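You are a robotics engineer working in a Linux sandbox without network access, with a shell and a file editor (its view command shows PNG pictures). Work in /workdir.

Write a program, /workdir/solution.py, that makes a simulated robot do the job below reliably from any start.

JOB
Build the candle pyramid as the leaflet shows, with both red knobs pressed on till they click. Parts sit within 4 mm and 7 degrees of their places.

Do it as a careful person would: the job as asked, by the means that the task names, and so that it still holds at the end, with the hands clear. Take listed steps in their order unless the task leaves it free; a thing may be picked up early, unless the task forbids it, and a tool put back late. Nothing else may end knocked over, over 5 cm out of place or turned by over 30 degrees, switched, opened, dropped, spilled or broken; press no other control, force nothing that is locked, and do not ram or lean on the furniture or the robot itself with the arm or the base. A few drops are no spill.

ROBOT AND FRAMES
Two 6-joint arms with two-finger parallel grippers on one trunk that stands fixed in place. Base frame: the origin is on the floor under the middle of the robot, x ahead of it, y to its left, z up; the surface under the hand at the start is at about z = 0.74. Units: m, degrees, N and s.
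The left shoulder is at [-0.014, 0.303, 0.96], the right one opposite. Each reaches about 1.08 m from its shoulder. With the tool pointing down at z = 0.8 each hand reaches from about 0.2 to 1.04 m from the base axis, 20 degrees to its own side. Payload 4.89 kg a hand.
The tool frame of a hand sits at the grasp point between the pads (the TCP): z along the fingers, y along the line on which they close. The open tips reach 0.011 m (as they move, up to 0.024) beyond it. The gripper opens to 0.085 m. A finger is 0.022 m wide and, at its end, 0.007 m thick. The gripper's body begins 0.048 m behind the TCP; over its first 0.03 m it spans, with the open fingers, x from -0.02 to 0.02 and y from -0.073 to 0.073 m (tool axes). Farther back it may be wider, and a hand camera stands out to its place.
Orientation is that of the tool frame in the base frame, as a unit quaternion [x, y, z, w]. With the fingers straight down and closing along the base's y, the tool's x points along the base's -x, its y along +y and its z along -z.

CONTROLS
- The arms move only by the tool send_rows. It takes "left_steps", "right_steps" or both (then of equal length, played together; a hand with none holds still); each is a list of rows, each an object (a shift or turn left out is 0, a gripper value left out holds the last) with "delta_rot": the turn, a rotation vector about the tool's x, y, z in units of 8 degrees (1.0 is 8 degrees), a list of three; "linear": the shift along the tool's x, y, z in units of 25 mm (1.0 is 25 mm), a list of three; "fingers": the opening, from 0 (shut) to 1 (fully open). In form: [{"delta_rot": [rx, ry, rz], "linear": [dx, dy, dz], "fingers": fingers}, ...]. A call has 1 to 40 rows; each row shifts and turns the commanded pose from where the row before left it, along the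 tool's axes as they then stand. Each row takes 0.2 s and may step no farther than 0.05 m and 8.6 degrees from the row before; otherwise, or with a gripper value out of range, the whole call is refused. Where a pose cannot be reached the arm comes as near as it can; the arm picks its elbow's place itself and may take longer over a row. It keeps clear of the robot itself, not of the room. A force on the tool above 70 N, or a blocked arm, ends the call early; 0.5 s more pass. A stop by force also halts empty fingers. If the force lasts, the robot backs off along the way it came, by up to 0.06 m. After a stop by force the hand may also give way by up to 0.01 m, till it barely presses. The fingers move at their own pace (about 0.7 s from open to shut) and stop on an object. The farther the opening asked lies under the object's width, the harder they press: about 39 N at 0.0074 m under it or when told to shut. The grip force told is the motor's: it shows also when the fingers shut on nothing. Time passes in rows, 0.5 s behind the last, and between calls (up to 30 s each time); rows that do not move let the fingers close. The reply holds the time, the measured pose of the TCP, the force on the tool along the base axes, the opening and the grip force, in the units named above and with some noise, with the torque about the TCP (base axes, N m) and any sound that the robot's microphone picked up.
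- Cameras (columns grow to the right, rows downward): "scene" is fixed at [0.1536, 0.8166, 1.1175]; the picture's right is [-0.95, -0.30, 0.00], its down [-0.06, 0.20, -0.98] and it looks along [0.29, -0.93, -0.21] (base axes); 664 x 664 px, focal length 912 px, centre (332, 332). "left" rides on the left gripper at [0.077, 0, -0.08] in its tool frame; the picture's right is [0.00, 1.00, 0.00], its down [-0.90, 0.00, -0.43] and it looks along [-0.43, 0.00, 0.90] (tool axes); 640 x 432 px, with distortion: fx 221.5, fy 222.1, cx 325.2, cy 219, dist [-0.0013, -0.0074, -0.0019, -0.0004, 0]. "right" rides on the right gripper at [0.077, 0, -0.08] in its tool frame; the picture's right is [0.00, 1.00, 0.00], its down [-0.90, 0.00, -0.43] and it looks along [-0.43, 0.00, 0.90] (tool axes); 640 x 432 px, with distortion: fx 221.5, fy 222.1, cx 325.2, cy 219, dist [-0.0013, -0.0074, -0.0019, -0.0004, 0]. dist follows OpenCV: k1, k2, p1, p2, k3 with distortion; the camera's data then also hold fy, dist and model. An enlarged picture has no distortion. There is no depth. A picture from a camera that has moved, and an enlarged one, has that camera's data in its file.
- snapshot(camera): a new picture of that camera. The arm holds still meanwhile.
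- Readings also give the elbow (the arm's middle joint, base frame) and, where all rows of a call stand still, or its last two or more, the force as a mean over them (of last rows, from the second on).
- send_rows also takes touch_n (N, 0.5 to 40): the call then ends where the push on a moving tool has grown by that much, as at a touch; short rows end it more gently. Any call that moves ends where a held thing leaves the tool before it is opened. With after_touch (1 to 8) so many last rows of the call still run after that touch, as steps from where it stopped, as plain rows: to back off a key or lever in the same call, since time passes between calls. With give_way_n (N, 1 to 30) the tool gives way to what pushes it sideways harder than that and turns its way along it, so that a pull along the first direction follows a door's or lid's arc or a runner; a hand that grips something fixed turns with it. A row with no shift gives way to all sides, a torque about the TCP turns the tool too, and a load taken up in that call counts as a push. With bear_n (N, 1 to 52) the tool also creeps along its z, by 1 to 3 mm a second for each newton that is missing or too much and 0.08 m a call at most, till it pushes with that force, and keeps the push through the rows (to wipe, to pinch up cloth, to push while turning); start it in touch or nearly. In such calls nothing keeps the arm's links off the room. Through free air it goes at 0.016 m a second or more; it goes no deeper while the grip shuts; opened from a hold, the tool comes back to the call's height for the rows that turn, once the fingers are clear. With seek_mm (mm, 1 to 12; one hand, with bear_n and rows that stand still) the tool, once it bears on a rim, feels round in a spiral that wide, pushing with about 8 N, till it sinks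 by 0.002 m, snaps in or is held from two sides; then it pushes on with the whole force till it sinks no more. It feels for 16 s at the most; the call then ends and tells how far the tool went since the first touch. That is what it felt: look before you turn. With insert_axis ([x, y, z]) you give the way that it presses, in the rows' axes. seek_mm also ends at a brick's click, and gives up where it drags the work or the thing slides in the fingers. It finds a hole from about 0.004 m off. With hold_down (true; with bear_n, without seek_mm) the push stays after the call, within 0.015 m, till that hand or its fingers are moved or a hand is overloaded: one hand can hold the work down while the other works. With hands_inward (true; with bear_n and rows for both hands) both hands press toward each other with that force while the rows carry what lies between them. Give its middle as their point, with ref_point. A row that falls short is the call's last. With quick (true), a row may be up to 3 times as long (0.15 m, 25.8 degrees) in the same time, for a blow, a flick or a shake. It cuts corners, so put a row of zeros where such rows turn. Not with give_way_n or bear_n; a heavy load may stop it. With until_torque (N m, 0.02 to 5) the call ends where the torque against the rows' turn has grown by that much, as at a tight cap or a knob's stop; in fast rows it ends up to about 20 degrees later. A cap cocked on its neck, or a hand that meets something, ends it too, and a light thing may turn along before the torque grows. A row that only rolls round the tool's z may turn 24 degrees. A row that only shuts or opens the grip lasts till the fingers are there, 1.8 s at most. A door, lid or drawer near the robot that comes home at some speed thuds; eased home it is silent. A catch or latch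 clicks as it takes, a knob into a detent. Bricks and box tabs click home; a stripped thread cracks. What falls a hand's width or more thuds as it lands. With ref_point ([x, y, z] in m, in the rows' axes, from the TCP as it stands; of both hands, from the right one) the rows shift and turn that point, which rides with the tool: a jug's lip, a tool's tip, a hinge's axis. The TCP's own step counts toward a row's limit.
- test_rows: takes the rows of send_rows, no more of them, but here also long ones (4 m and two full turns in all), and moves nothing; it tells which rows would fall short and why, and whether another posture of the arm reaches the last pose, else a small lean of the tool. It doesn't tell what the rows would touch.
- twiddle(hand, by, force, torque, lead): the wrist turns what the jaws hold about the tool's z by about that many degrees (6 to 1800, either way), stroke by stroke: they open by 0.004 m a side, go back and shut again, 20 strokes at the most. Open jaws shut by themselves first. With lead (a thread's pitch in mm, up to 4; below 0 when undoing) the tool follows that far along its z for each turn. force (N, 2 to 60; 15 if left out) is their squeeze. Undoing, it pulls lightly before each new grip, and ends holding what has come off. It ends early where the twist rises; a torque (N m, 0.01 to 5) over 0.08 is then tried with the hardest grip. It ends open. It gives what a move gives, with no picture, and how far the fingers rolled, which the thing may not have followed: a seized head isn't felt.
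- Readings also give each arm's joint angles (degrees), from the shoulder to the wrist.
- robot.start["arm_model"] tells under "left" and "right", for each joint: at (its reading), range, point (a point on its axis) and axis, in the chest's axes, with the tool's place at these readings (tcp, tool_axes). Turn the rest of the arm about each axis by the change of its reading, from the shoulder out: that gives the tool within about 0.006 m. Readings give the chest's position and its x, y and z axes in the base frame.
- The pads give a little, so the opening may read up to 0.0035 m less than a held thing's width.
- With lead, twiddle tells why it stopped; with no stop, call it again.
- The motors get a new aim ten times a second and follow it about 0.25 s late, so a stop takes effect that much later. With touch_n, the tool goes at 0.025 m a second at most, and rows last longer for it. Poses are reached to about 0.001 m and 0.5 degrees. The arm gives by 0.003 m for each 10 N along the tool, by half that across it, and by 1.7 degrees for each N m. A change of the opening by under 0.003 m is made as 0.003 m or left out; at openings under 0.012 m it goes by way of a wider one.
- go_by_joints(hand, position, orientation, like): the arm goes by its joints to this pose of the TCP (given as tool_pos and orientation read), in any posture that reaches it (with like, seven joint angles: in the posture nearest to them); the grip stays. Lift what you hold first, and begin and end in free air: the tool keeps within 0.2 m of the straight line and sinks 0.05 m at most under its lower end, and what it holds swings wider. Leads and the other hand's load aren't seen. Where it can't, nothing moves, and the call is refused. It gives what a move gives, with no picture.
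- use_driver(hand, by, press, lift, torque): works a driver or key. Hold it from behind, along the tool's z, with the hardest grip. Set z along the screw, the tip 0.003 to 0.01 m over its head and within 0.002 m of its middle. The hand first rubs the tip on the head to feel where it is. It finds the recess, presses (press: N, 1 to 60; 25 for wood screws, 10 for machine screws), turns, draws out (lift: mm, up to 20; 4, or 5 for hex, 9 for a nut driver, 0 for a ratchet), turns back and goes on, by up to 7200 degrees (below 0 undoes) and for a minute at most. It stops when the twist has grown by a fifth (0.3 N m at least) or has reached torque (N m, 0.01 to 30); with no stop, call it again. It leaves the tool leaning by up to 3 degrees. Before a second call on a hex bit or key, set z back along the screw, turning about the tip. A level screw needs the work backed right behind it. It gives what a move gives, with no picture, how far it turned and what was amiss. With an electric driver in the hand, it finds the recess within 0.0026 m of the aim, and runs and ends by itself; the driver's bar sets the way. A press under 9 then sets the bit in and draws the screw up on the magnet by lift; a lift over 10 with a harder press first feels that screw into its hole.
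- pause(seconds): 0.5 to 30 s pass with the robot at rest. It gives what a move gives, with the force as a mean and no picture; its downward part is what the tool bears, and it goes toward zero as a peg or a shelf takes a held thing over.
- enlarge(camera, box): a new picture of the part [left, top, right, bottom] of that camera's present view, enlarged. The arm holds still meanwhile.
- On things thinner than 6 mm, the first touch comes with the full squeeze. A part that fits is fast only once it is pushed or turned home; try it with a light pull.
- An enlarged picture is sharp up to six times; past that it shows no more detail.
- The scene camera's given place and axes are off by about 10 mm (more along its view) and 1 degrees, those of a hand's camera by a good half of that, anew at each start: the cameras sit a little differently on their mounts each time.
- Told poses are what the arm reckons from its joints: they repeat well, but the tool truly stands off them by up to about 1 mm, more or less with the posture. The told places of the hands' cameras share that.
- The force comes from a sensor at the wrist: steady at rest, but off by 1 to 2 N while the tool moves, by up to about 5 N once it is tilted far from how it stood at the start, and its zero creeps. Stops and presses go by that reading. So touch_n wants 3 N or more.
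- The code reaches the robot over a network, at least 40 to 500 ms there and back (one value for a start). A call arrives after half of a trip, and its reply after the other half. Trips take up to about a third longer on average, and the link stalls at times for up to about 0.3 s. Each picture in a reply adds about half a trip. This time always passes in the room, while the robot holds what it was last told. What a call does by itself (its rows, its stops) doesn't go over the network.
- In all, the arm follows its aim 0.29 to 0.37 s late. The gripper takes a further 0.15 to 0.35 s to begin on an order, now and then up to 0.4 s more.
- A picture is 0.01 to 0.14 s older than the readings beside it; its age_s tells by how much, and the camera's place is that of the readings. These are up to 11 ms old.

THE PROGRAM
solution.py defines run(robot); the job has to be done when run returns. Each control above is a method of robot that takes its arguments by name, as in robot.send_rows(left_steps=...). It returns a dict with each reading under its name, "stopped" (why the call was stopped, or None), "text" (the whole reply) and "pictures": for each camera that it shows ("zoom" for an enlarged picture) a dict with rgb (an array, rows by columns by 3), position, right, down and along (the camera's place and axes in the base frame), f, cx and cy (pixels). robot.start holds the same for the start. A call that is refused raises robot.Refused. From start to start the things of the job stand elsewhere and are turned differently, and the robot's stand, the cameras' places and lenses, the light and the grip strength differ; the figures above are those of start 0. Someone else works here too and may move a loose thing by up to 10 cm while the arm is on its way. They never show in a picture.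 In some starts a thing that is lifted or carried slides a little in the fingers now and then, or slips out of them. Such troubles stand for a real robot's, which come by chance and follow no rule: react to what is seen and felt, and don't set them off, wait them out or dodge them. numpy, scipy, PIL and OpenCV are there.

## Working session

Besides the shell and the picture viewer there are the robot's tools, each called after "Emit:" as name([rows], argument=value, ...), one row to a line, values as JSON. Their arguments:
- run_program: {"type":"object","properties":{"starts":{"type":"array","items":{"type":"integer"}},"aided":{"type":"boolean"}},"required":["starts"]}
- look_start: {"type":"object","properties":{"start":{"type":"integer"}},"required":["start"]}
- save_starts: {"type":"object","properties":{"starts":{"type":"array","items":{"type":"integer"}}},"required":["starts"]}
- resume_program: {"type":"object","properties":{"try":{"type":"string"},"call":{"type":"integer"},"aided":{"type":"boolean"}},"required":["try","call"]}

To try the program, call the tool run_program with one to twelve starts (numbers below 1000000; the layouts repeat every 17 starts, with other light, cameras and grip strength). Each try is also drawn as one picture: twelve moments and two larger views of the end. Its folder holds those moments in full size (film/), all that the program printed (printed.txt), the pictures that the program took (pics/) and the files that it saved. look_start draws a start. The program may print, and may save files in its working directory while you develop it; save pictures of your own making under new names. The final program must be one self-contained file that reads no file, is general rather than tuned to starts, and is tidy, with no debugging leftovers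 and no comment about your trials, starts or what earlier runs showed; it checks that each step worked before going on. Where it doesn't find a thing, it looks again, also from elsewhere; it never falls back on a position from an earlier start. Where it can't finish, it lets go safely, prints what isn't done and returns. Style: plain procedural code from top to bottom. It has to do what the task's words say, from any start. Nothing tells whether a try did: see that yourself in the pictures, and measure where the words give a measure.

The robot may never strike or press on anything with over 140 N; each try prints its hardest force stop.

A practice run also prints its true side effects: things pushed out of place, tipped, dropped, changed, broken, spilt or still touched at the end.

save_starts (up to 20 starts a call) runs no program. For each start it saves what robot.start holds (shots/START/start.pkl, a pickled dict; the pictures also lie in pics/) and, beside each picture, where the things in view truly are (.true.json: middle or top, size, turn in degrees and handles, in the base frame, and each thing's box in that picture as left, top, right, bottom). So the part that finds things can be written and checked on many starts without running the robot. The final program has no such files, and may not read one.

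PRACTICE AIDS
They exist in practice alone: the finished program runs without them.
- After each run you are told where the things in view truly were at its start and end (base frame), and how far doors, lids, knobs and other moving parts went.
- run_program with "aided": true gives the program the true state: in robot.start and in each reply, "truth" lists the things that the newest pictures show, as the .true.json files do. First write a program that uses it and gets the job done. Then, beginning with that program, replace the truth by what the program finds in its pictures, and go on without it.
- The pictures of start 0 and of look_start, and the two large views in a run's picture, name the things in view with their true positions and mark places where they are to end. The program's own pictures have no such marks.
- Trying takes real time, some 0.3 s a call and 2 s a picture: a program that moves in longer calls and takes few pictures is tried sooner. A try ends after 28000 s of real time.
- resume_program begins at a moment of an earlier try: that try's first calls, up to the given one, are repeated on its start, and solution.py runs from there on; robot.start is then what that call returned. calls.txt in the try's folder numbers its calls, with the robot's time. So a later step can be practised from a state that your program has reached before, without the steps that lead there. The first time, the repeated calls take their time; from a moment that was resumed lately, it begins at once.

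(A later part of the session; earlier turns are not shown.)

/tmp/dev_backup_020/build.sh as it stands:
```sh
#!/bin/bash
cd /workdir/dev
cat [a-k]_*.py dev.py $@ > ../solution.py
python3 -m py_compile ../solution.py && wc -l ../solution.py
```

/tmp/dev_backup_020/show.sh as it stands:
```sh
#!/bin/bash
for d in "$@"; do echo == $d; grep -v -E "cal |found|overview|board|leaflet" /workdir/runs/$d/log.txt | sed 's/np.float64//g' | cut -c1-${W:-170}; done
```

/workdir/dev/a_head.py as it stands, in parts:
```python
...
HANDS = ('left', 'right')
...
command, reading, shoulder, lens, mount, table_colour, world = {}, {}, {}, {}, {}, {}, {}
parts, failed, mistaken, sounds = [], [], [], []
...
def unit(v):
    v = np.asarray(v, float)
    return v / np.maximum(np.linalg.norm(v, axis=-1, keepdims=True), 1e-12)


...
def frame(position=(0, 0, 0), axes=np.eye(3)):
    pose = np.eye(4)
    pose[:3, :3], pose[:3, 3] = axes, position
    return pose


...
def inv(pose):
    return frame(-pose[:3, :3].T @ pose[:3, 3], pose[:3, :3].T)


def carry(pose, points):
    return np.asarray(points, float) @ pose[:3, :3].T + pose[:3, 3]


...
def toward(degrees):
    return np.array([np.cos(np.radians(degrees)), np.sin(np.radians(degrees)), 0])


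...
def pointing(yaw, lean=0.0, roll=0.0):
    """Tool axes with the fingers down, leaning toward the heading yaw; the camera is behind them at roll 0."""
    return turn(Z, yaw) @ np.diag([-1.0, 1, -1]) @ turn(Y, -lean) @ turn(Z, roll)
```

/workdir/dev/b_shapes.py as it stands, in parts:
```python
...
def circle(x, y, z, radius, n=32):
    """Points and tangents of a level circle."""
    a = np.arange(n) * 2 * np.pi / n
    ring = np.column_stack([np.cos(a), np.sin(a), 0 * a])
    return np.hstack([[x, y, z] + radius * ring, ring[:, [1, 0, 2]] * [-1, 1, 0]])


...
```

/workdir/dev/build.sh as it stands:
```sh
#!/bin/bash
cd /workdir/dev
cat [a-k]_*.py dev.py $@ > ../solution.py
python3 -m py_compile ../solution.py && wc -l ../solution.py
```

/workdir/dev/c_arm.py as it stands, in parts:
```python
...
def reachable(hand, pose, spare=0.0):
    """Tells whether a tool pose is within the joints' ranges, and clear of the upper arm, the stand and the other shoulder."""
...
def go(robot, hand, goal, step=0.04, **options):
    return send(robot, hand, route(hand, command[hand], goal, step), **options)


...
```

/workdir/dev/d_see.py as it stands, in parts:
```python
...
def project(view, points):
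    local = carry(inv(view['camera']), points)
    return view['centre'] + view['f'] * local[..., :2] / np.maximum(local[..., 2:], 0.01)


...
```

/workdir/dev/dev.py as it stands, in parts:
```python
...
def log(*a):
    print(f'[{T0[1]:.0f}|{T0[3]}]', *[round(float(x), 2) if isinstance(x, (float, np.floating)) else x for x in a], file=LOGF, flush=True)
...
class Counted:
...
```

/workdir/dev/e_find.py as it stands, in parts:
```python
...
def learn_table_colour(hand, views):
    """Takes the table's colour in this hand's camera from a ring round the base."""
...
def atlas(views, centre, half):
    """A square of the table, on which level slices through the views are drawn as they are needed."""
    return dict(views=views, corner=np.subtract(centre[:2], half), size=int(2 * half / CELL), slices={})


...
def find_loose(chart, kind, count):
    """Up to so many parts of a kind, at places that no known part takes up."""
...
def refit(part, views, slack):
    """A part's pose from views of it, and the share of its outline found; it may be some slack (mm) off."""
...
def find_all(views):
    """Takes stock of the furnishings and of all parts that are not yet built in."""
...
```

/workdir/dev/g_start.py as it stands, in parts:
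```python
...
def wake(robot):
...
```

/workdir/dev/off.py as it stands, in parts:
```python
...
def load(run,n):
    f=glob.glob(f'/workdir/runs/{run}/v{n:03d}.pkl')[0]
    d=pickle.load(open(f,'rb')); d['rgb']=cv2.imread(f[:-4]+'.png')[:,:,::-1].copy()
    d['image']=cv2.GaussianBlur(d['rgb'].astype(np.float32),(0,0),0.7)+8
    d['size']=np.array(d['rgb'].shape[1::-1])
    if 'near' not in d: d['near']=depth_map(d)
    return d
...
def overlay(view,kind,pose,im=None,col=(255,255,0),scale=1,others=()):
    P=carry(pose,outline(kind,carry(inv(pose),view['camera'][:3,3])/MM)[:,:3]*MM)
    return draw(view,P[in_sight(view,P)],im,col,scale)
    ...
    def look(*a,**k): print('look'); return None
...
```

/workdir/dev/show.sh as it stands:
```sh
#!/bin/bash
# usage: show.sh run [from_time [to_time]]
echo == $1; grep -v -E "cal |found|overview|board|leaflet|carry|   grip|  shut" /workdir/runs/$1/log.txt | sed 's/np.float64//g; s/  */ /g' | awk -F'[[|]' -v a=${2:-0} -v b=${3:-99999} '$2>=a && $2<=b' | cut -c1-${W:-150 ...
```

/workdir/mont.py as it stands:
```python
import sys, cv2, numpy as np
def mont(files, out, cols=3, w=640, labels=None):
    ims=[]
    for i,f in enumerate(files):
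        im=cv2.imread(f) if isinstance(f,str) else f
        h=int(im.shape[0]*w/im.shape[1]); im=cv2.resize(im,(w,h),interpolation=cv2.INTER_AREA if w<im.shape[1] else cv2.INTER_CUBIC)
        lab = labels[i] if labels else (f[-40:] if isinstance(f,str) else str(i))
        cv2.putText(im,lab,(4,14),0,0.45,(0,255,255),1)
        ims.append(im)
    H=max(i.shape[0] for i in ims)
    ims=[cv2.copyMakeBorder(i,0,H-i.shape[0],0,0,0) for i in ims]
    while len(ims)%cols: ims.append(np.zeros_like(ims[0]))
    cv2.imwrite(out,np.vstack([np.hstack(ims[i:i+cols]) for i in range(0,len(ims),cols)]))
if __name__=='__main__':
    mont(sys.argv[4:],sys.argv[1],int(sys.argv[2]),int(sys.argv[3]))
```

View /workdir/v/m.png

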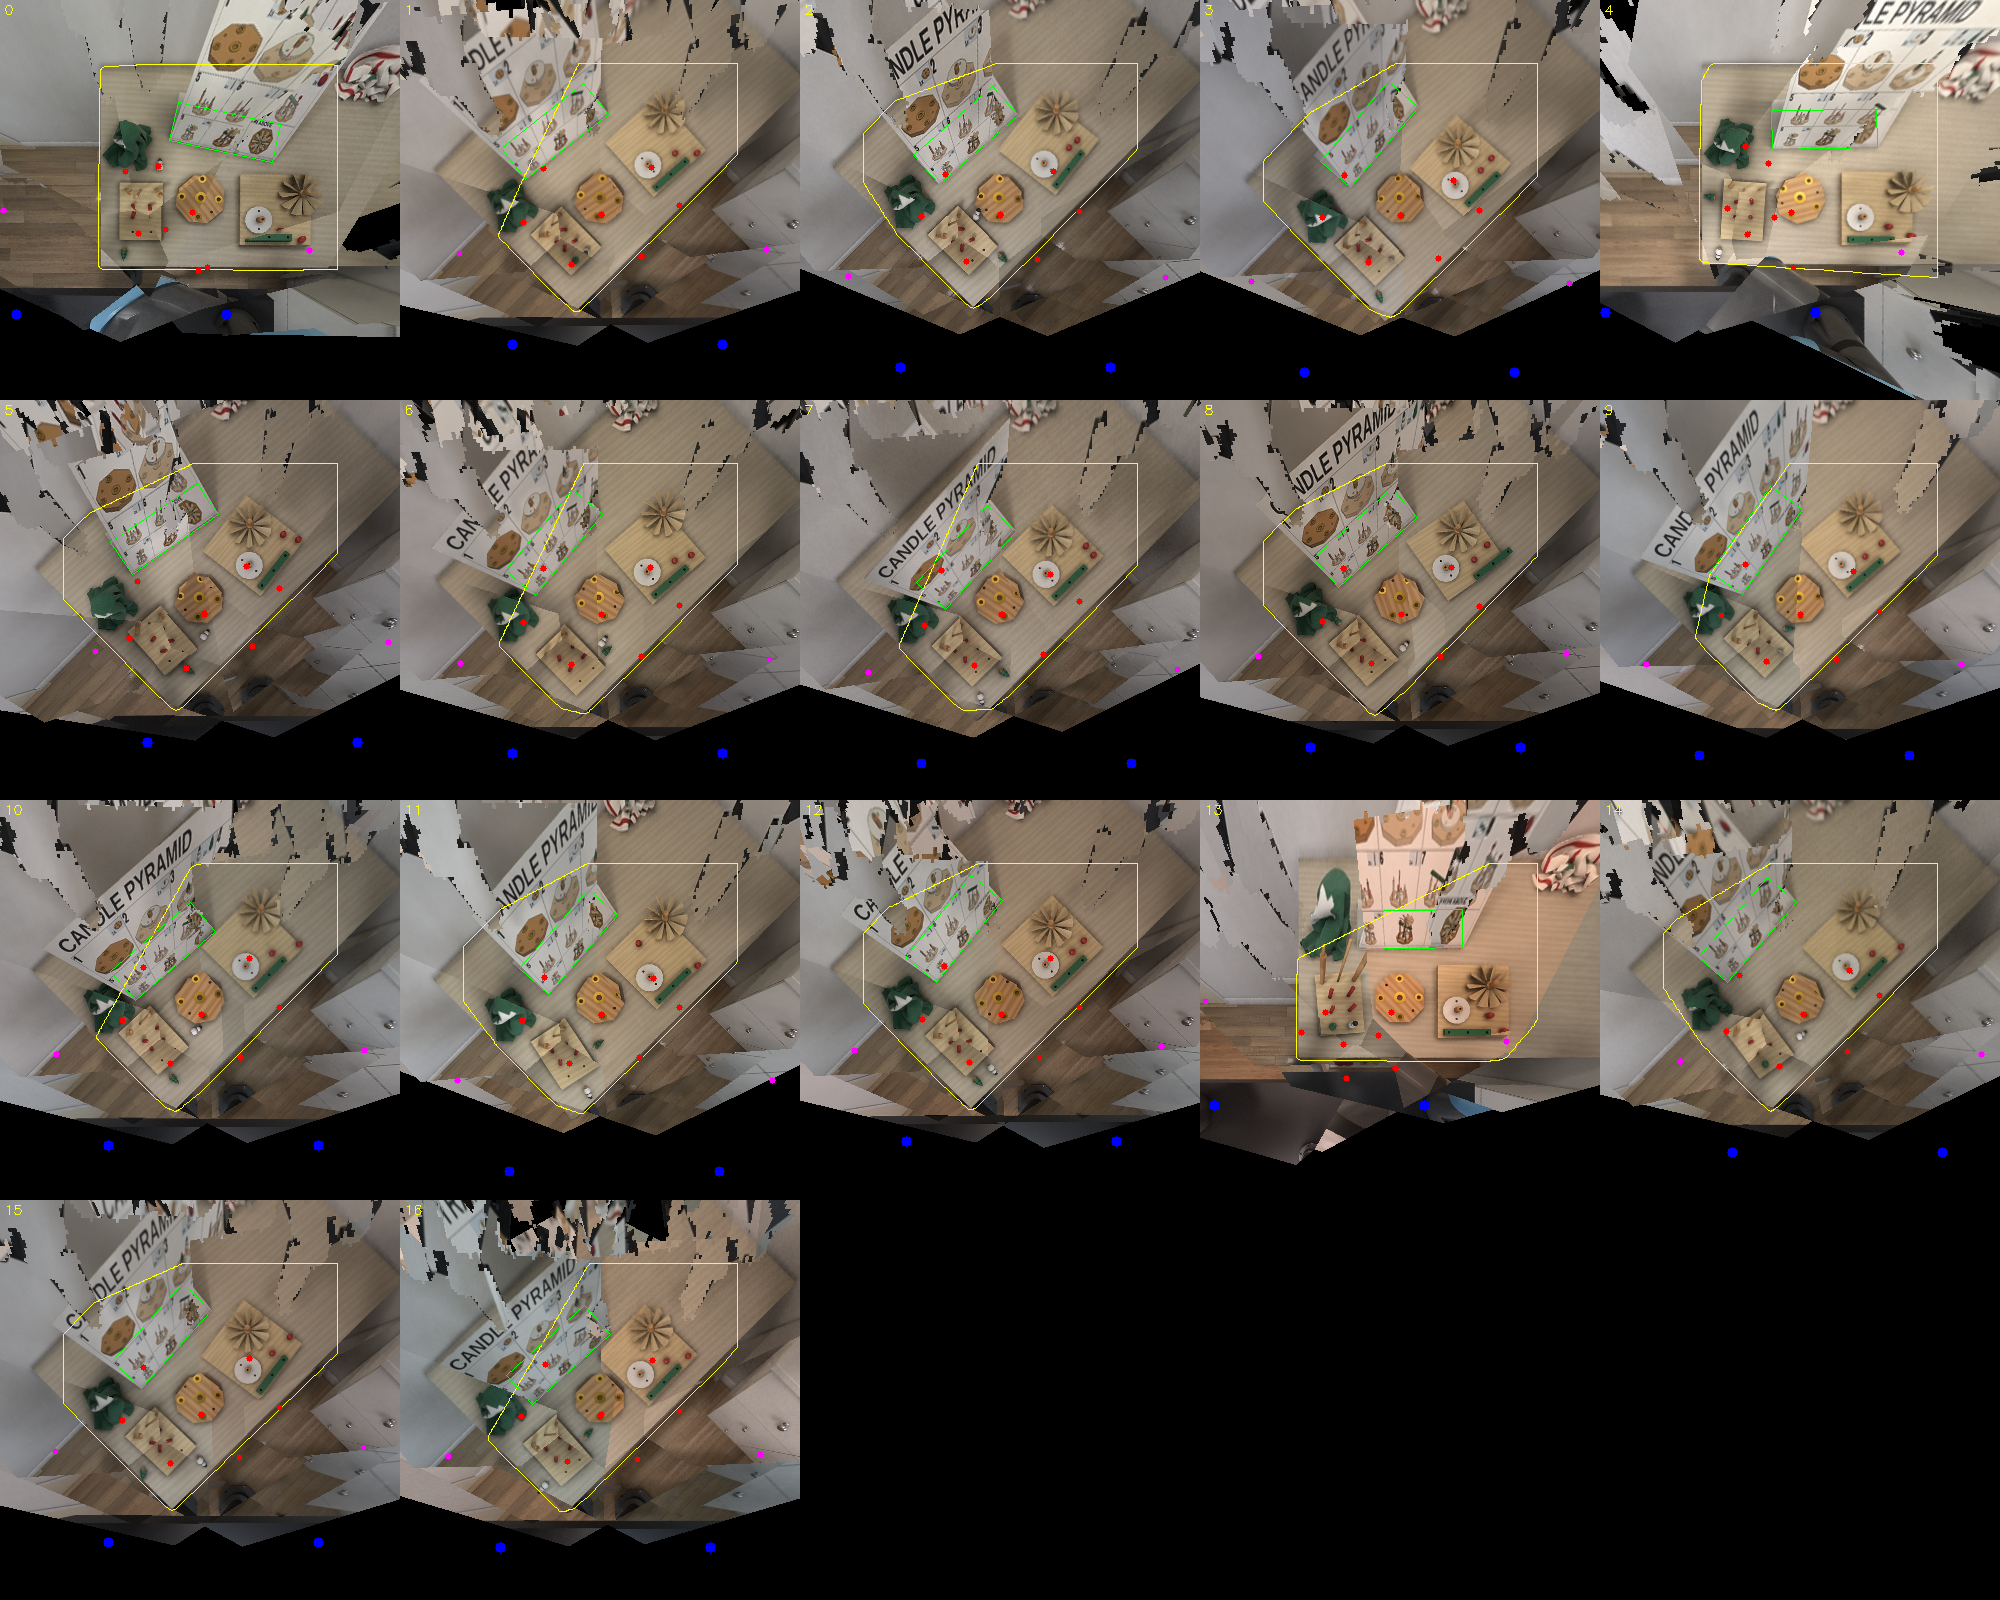

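```bash
cd /workdir/dev; grep -h -E "found (snowman|tree)" ../runs/021_start*/log.txt | sed 's/np.float64//g' | cut -c1-120 | awk '{k=$3$4; if (!(k in s)) print; s[k]=1}' | head -40; grep -E "overview|found snow" ../runs/021_start3/log.txt; cat > t32.py <<'E'
from off import *
import off
def views_of(run,ns):
    V=[load(run,n) for n in ns]; world.clear(); world.update(V[-1]['world']); world['cloth']=np.zeros((0,3)); parts.clear(); mount.update(V[-1]['mounts'])
    for h in HANDS: learn_table_colour(h,[v for v in V if v['hand']==h])
    return V
if __name__=='__main__':
    V=views_of('021_start3',[8,9,10,11,18,19,20,21]); off.log=lambda *a:None; find_all(V); off.log=print
    parts[:]=[p for p in parts if p['kind']!='snowman']
    ch=atlas(V,world['base'][:3,3],0.55); F=find_loose(ch,'snowman',4)
    ims=[]
    for p in F[:2]:
        print(p['pose'][:3,3],refit(p,V,3)[1])
        for v in V[4:]:
            im=overlay(v,'snowman',p['pose'],scale=3); u=((project(v,carry(p['pose'],0.026*Z))+.5)*3).astype(int)
            ims.append(cv2.getRectSubPix(im,(240,240),(float(u[0]),float(u[1]))))
    mont(ims,'/workdir/v/m.png',4,300)
E
python3 t32.py
```

```text
[87|67]   found tree [(0.54, [0.386, 0.167, 0.778], 0)]
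[87|67]   found snowman [(0.47, [0.434, 0.117, 0.778], 0)]
[79|67]   found tree [(0.64, [0.322, 0.158, 0.752], 99)]
[79|67]   found snowman [(0.55, [0.519, 0.068, 0.752], 99)]
[255|193]   found tree [(0.56, [0.662, 0.091, 0.777], 60)]
[255|193]   found snowman [(0.52, [0.519, 0.068, 0.752], 99)]
[96|61]   found tree [(0.51, [0.371, -0.051, 0.77], 99)]
[96|61]   found snowman [(0.43, [0.371, -0.119, 0.778], 0)]
[494|295]   found tree []
[494|295]   found snowman []
[99|67]   found tree [(0.63, [0.358, 0.118, 0.752], 99)]
[99|67]   found snowman [(0.39, [0.748, 0.578, 0.752], 99)]
[294|181]   found snowman [(0.4, [0.748, 0.578, 0.752], 99)]
[439|268]   found snowman [(0.46, [0.506, 0.067, 0.778], 0)]
[78|67]   found tree [(0.65, [0.345, 0.25, 0.752], 99)]
[78|67]   found snowman [(0.51, [0.49, 0.187, 0.752], 99)]
[253|188]   found tree [(0.6, [0.71, -0.103, 0.752], 99)]
[253|188]   found snowman [(0.49, [0.49, 0.187, 0.752], 99)]
[654|364]   found tree [(0.59, [0.707, -0.103, 0.752], 99)]
[768|408]   found tree [(0.61, [0.707, -0.101, 0.752], 99)]
[96|67]   found tree [(0.7, [0.415, 0.088, 0.752], 99)]
[50|35] overview right [8, 9, 10, 11]
[99|67] overview left [18, 19, 20, 21]
[99|67]   found snowman [(0.39, [0.748, 0.578, 0.752], 99)]
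[219|129] overview right [29, 30, 31, 32]
[261|158] overview right [36, 37, 38, 39]
[281|172] overview left [40, 41, 42, 43]
[294|181]   found snowman [(0.4, [0.748, 0.578, 0.752], 99)]
[405|245] overview right [56, 57, 58, 59]
[426|259] overview left [60, 61, 62, 63]
[439|268]   found snowman [(0.46, [0.506, 0.067, 0.778], 0)]
[1261|797] overview right [154, 155, 156, 157]
[1281|811] overview left [158, 159, 160, 161]
[1294|820]   found snowman []
  found snowman [(0.39, [0.748, 0.578, 0.752], 99), (0.38, [0.506, 0.068, 0.778], 0), (0.36, [0.893, 0.578, 0.752], 99), (0.26, [0.833, 0.265, 0.752], 99)]
[0.7254 0.5645 0.756 ] 0.14598936404083795
[0.5055 0.0676 0.751 ] 0.6604779877541783
```

View /workdir/v/m.png

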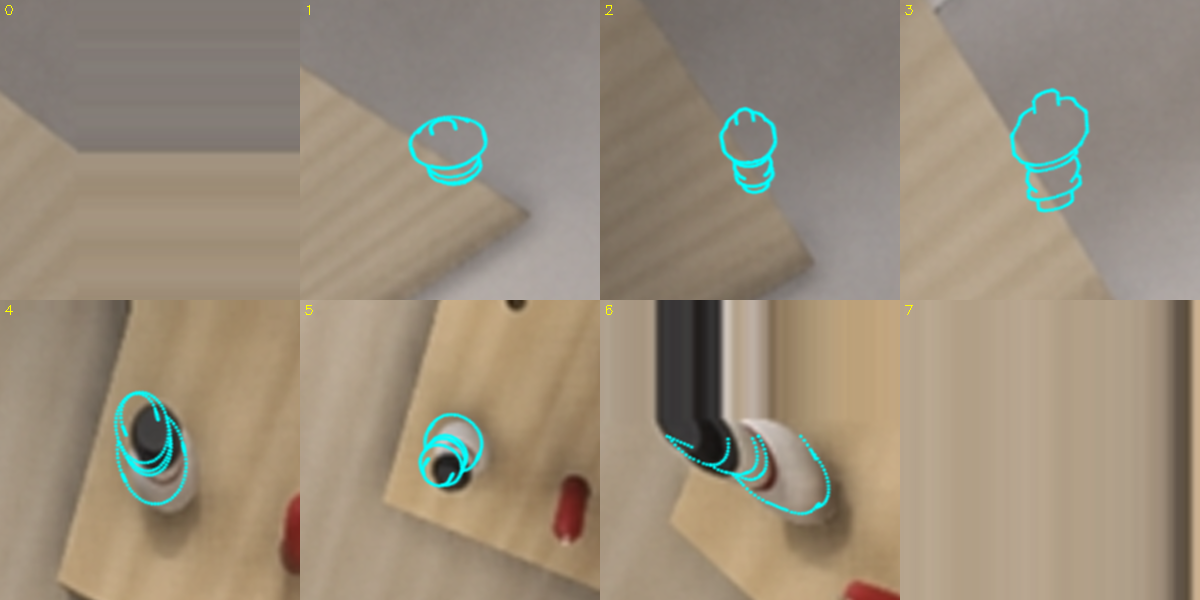

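```bash
cd /workdir/dev; cat > /tmp/peek.py <<'E'
def run(robot):
    r = Counted(robot)
    wake(r)
    for hand, p in (('left', (0.45, 0.42, 1.08)), ('left', (0.55, 0.15, 1.08)), ('right', (0.7, -0.25, 1.08))):
        goal = frame(p, pointing(35, 60))
        log(hand, reachable(hand, goal))
        go(r, hand, goal, rest=2); look(r, hand)
E
./build.sh /tmp/peek.py
```

```text
1756 ../solution.py
```

Emit:
run_program(starts=[3])

```text
start 3: the program ran to its end; ended at 11 s after 6 calls; force stops 0; side effects: none; picture: runs/026_start3/film.png
truly, at the start (base frame, m): pyramid base middle [0.751, 0.036, 0.751], turned 139.0 degrees; thin candle middle [0.503, 0.161, 0.778], turned -46.0 degrees; thin candle middle [0.551, 0.111, 0.778], turned -46.0 degrees; thin candle middle [0.543, 0.2, 0.778], turned -46.0 degrees; thin candle middle [0.591, 0.15, 0.778], turned -46.0 degrees; turned pillar middle [0.566, 0.258, 0.814], turned -46.0 degrees; turned pillar middle [0.65, 0.172, 0.814], turned -46.0 degrees; wooden tree middle [0.361, 0.117, 0.751], turned -65.0 degrees; wooden snowman middle [0.511, 0.071, 0.777], turned -46.0 degrees; thin spindle middle [0.608, 0.215, 0.817], turned -46.0 degrees; white turntable middle [0.804, -0.187, 0.767], turned -41.0 degrees; green beam middle [0.789, -0.289, 0.764], turned 134.0 degrees; vane wheel middle [0.95, -0.198, 0.778], turned -41.0 degrees; round knob middle [0.86, -0.282, 0.768], turned 139.0 degrees; round knob middle [0.905, -0.322, 0.768], turned 139.0 degrees; small peg board middle [0.547, 0.156, 0.749], turned -46.0 degrees
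truly, at the end (base frame, m): pyramid base middle [0.751, 0.036, 0.751], turned 139.0 degrees; thin candle middle [0.503, 0.161, 0.778], turned -46.0 degrees; thin candle middle [0.551, 0.111, 0.778], turned -46.0 degrees; thin candle middle [0.543, 0.2, 0.778], turned -46.0 degrees; thin candle middle [0.591, 0.15, 0.778], turned -46.0 degrees; turned pillar middle [0.566, 0.258, 0.814], turned -46.0 degrees; turned pillar middle [0.65, 0.172, 0.814], turned -46.0 degrees; wooden tree middle [0.361, 0.117, 0.751], turned -65.0 degrees; wooden snowman middle [0.511, 0.071, 0.777], turned -46.0 degrees; thin spindle middle [0.608, 0.215, 0.817], turned -46.0 degrees; white turntable middle [0.804, -0.187, 0.767], turned -41.0 degrees; green beam middle [0.789, -0.289, 0.764], turned 134.0 degrees; vane wheel middle [0.95, -0.198, 0.778], turned -41.0 degrees; round knob middle [0.86, -0.282, 0.768], turned 139.0 degrees; round knob middle [0.905, -0.322, 0.768], turned 139.0 degrees; small peg board middle [0.547, 0.156, 0.749], turned -46.0 degrees
```

```bash
cd /workdir/dev; cat > t33.py <<'E'
from off import *
n=toward(45); t=toward(135); b=np.array([0.751,0.036,0]); ims=[]
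for k in (1,2,3):
    v=load('026_start3',k); im=cv2.resize(v['rgb'][:,:,::-1],None,fx=1.5,fy=1.5,interpolation=cv2.INTER_CUBIC)
    for d,z,c in ((0.55,0.74,(0,0,255)),(0.55,1.35,(0,255,0)),(0.3,1.35,(255,0,0))):
        P=np.array([b+d*n+s*t+z*Z for s in np.arange(-1,1.01,0.1)]); P=P[carry(inv(v['camera']),P)[:,2]>0.05]
        for u in project(v,P): cv2.circle(im,tuple(((u+.5)*1.5).astype(int).tolist()),2,c,-1)
    ims.append(im)
mont(ims,'/workdir/v/m.png',2,960)
E
python3 t33.py
```

```text
(no output)
```

View /workdir/v/m.png

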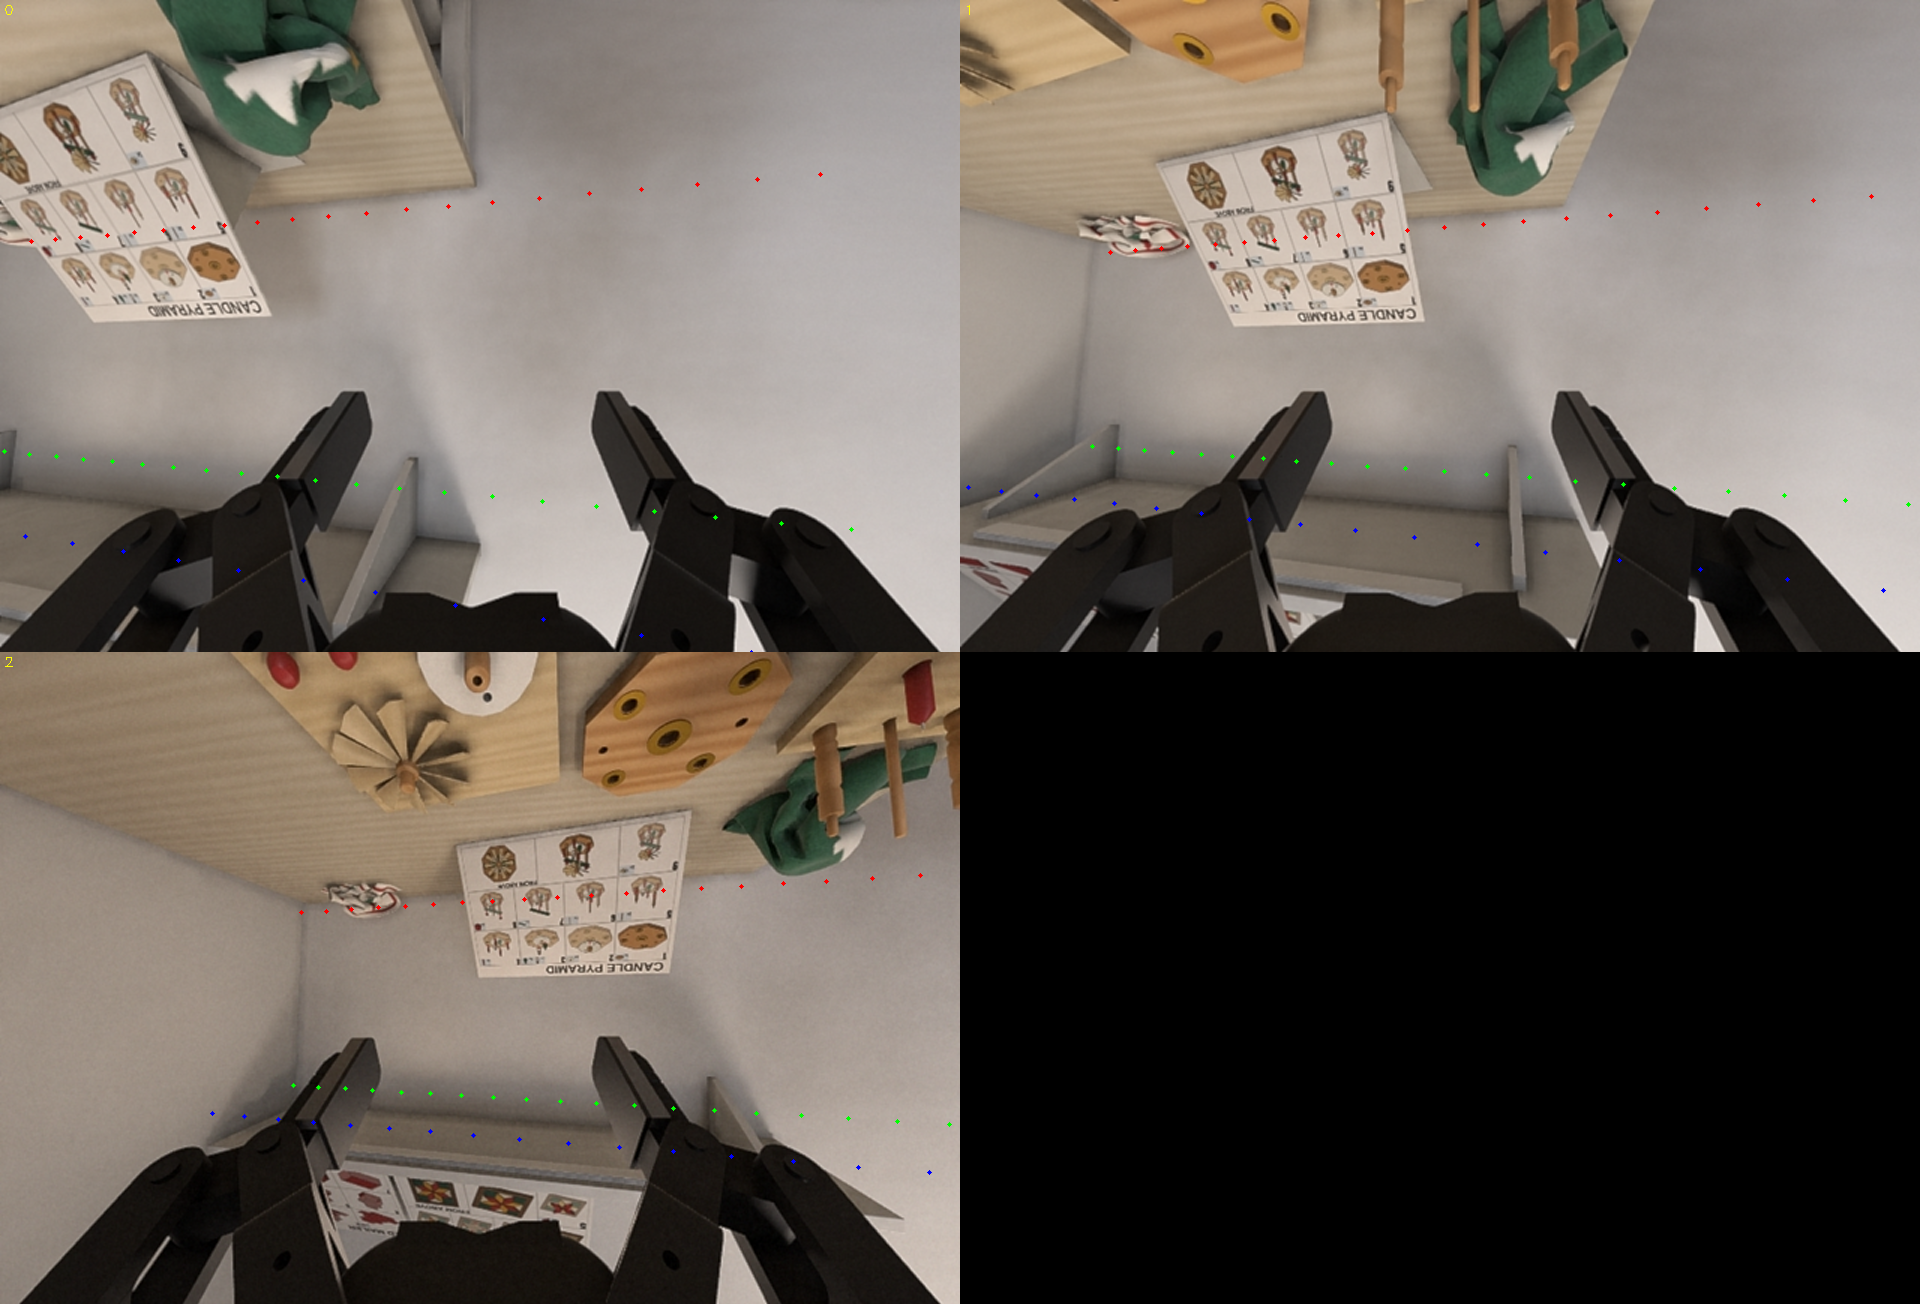

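```bash
cd /workdir/dev; cat > t33.py <<'E'
from off import *
n=toward(45); t=toward(135); b=np.array([0.751,0.036,0])
V={k:load('026_start3',k) for k in (1,2,3)}
def tri(name,**obs):
    A=np.zeros((3,3)); y=np.zeros(3)
    for k,u in obs.items():
        v=V[int(k[1])]; d=unit(v['camera'][:3,:3]@np.r_[(np.array(u)/1.5-.5-v['centre'])/v['f'],1]); M=np.eye(3)-np.outer(d,d); A+=M; y+=M@v['camera'][:3,3]
    p=np.linalg.solve(A,y); print(name,'behind',round((p-b)@n,3),'left',round((p-b)@t,3),'z',round(p[2],3))
tri('corner',v1=(475,185),v2=(604,206))
tri('bracket tip',v1=(413,458),v2=(553,447),v3=(711,426))
tri('bracket front',v2=(560,588),v3=(903,573))
tri('lip end',v2=(502,585),v3=(645,520))
E
python3 t33.py
```

```text
corner behind 0.472 left 0.379 z 0.744
bracket tip behind 0.477 left 0.262 z 1.255
bracket front behind 0.108 left 0.258 z 1.294
lip end behind 0.527 left 0.133 z 1.546
```

```bash
cd /workdir/dev; cat >> t33.py <<'E'
def hit(k,u,axis,val):
    v=V[k]; d=unit(v['camera'][:3,:3]@np.r_[(np.array(u)/1.5-.5-v['centre'])/v['f'],1]); c=v['camera'][:3,3]
    p=c+d*(val-(c-b)@axis)/(d@axis); print(k,u,'behind',round((p-b)@n,3),'left',round((p-b)@t,3),'z',round(p[2],3)); return p
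for k,u in ((1,(413,458)),(1,(416,540)),(1,(335,625)),(3,(903,573)),(3,(903,566)),(3,(775,488))): hit(k,u,t,0.26)
z=hit(1,(480,543),n,0.475)[2]
for k,u in ((1,(462,598)),(2,(502,585)),(2,(502,597)),(3,(640,520)),(3,(640,532)),(3,(350,500)),(2,(25,512))): hit(k,u,Z,z)
from PIL import Image
im=cv2.resize(V[3]['rgb'][280:,:,::-1],None,fx=3,fy=3,interpolation=cv2.INTER_CUBIC); im2=cv2.resize(V[2]['rgb'][280:,:,::-1],None,fx=3,fy=3,interpolation=cv2.INTER_CUBIC)
cv2.imwrite('/workdir/v/m.png',np.vstack([im,im2]))
E
python3 t33.py
```

```text
corner behind 0.472 left 0.379 z 0.744
bracket tip behind 0.477 left 0.262 z 1.255
bracket front behind 0.108 left 0.258 z 1.294
lip end behind 0.527 left 0.133 z 1.546
1 (413, 458) behind 0.484 left 0.26 z 1.261
1 (416, 540) behind 0.505 left 0.26 z 1.42
1 (335, 625) behind 0.282 left 0.26 z 1.377
3 (903, 573) behind 0.091 left 0.26 z 1.314
3 (903, 566) behind 0.09 left 0.26 z 1.306
3 (775, 488) behind 0.279 left 0.26 z 1.305
1 (480, 543) behind 0.475 left 0.392 z 1.392
1 (462, 598) behind 0.362 left 0.391 z 1.392
2 (502, 585) behind 0.276 left 0.179 z 1.392
2 (502, 597) behind 0.256 left 0.182 z 1.392
3 (640, 520) behind 0.297 left 0.036 z 1.392
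3 (640, 532) behind 0.257 left 0.024 z 1.392
3 (350, 500) behind 0.267 left -0.575 z 1.392
2 (25, 512) behind 0.296 left -0.832 z 1.392
```

View /workdir/v/m.png

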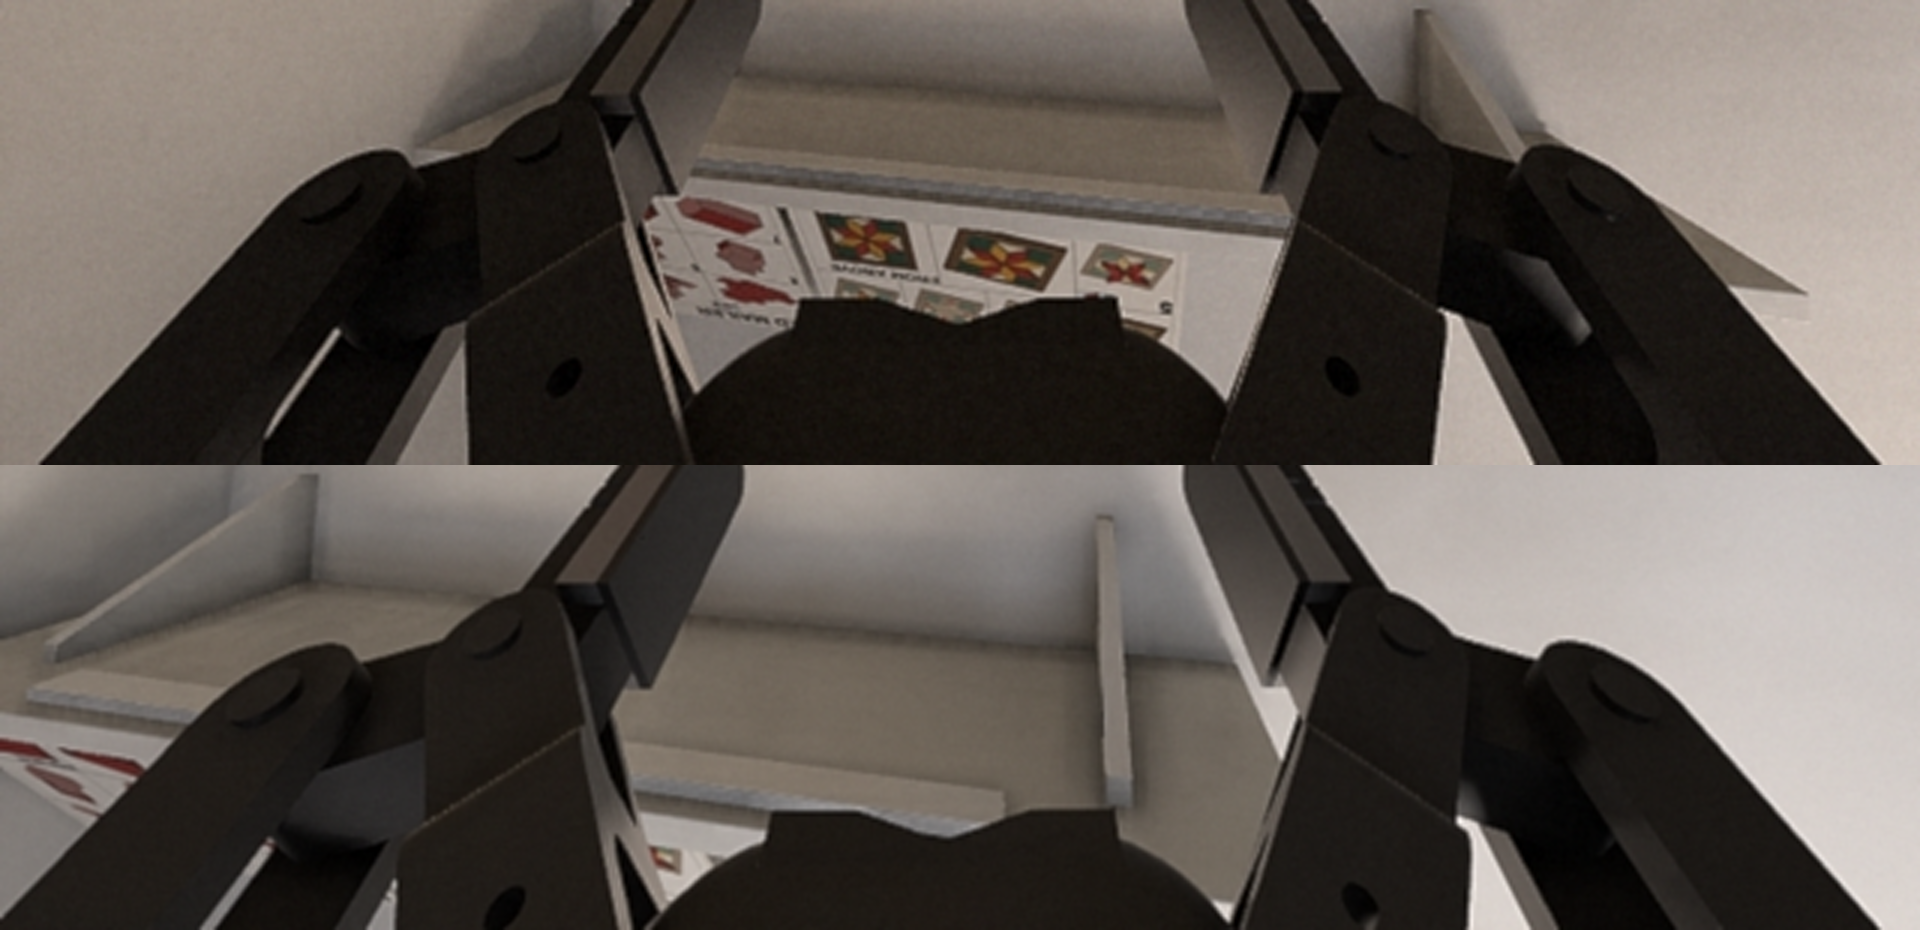

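```bash
cd /workdir; W=330 dev/show.sh 021_start13 1215 1260 | awk 'NR<14 || /TROUBLE/'; W=170 dev/show.sh 021_start3 1100 1215 | grep -v "near" | tail -22
```

```text
== 021_start13
[1230|736] review [159, 160, 161] 0.85 [-0.01 0.05 -0.06]
[1230|736] review turntable 0.76 [ 0.4 0.45 22.16]
[1240|742] inspect turntable [162, 163] share 0.54 moved [-0.27 0.27 0.13] at [ 0.48 -0.32 0.75] tilt 0.71
[1246|748] near 0.73 [(0.63, 1), (0.63, 1), (0.61, 0), (0.52, 1), (0.28, 16)]
[1246|748] again turntable [164, 165] share 0.63 moved [-0.32 -0.29 0.59] tilt 0.66
[1246|748] seated turntable True 0.41 -0.03 23.3 False
[1246|748] TROUBLE the turntable cannot be set right
[1254|752] test right hand would fall short: row 9 (row 9: the arm would meet the robot's body; short by 0.012 m and 2.0 degrees; no clear posture reaches the last pose from here; it does with the tool turned by [-4.0, 14.0, -1.0] degrees about the base axes)
[1254|753] test right hand would fall short: row 9 (row 9: the arm would meet the robot's body; short by 0.012 m and 2.0 degrees; no clear posture reaches the last pose from here; it does with the tool turned by [-4.0, 14.0, -1.0] degrees about the base axes)
[1254|754] test right hand would fall short: row 11, 13 (row 11: the arm would meet the robot's body; short by 0.01 m and 2.0 degrees; no clear posture reaches the last pose from here; it does with the tool turned by [-4.0, 14.0, -1.0] degrees about the base axes)
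[1254|755] test right hand would fall short: row 12, 14, 15 (row 12: the arm would meet the robot's body; short by 0.008 m and 1.0 degrees; no clear posture reaches the last pose from here; it does with the tool turned by [-4.0, 14.0, -1.0] degrees about the base axes)
[1254|756] test right hand would fall short: row 12 (row 12: the arm would meet the robot's body; short by 0.013 m and 1.0 degrees; no clear posture reaches the last pose from here; it does with the tool turned by [-4.0, 14.0, -1.0] degrees about the base axes)
[1254|857] TROUBLE the right hand has no clear way
== 021_start3
[1101|701] inspect beam [137, 138] share 0.96 moved [-0.06 0.27 0.29] at [0.75 0.04 0.86] tilt 0.18
[1101|701] seated beam True 0.98 0.56 0.36 False
[1101|701] knob (70, 0, 112) right ('slant', (0.0), 'firm', (8.0), 'cost', (0.21)) 
[1110|708] inspect knob [139, 140] share 0.59 moved [ 0.86 0.43 -0.11] at [ 0.86 -0.28 0.76] tilt 0.31
[1110|708] knob (70, 0, 112) right ('slant', (0.0), 'firm', (8.0), 'cost', (0.22)) 
[1134|725] top pillar [141, 142] share 0.5 moved [ 0.63 -0.05 0.29] tilt 0.6
[1148|734] lower [-0.43 0.24 1.9 ] [-1.6 -0.6 1.8] True []
[1156|742] inspect knob [144, 145] share 0.4 moved [ 0.11 -0.29 0.3 ] at [ 0.81 -0.01 0.87] tilt 0.35
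[1161|748] again knob [146, 147] share 0.4 moved [ 0.11 -0.29 0.3 ] tilt 0.35
[1161|748] seated knob True 1.73 0.72 0.35 False
[1175|756] tips [ 0.67 0.07 -6.84] []
[1183|760] pressed 11.4 10.5 [-0.1 -0.5] ['heard: snap']
[1196|771] inspect knob [148, 149] share 0.65 moved [-0.16 0.49 0.1 ] at [ 0.8 -0.01 0.87] tilt 0.38
[1196|771] seated knob True 1.8 0.82 0.38 True
[1196|771] knob (-70, 0, 112) right ('slant', (0.0), 'firm', (8.0), 'cost', (0.22)) 
[1203|777] inspect knob [150, 151] share 0.53 moved [ 1.19 -1.71 -1.74] at [ 0.91 -0.32 0.76] tilt 1.81
[1209|783] again knob [152, 153] share 0.72 moved [-0.46 0.6 17.7 ] tilt 165.49
[1209|783] knob (-70, 0, 112) right None 
[1209|783] TROUBLE the knob cannot be taken
```

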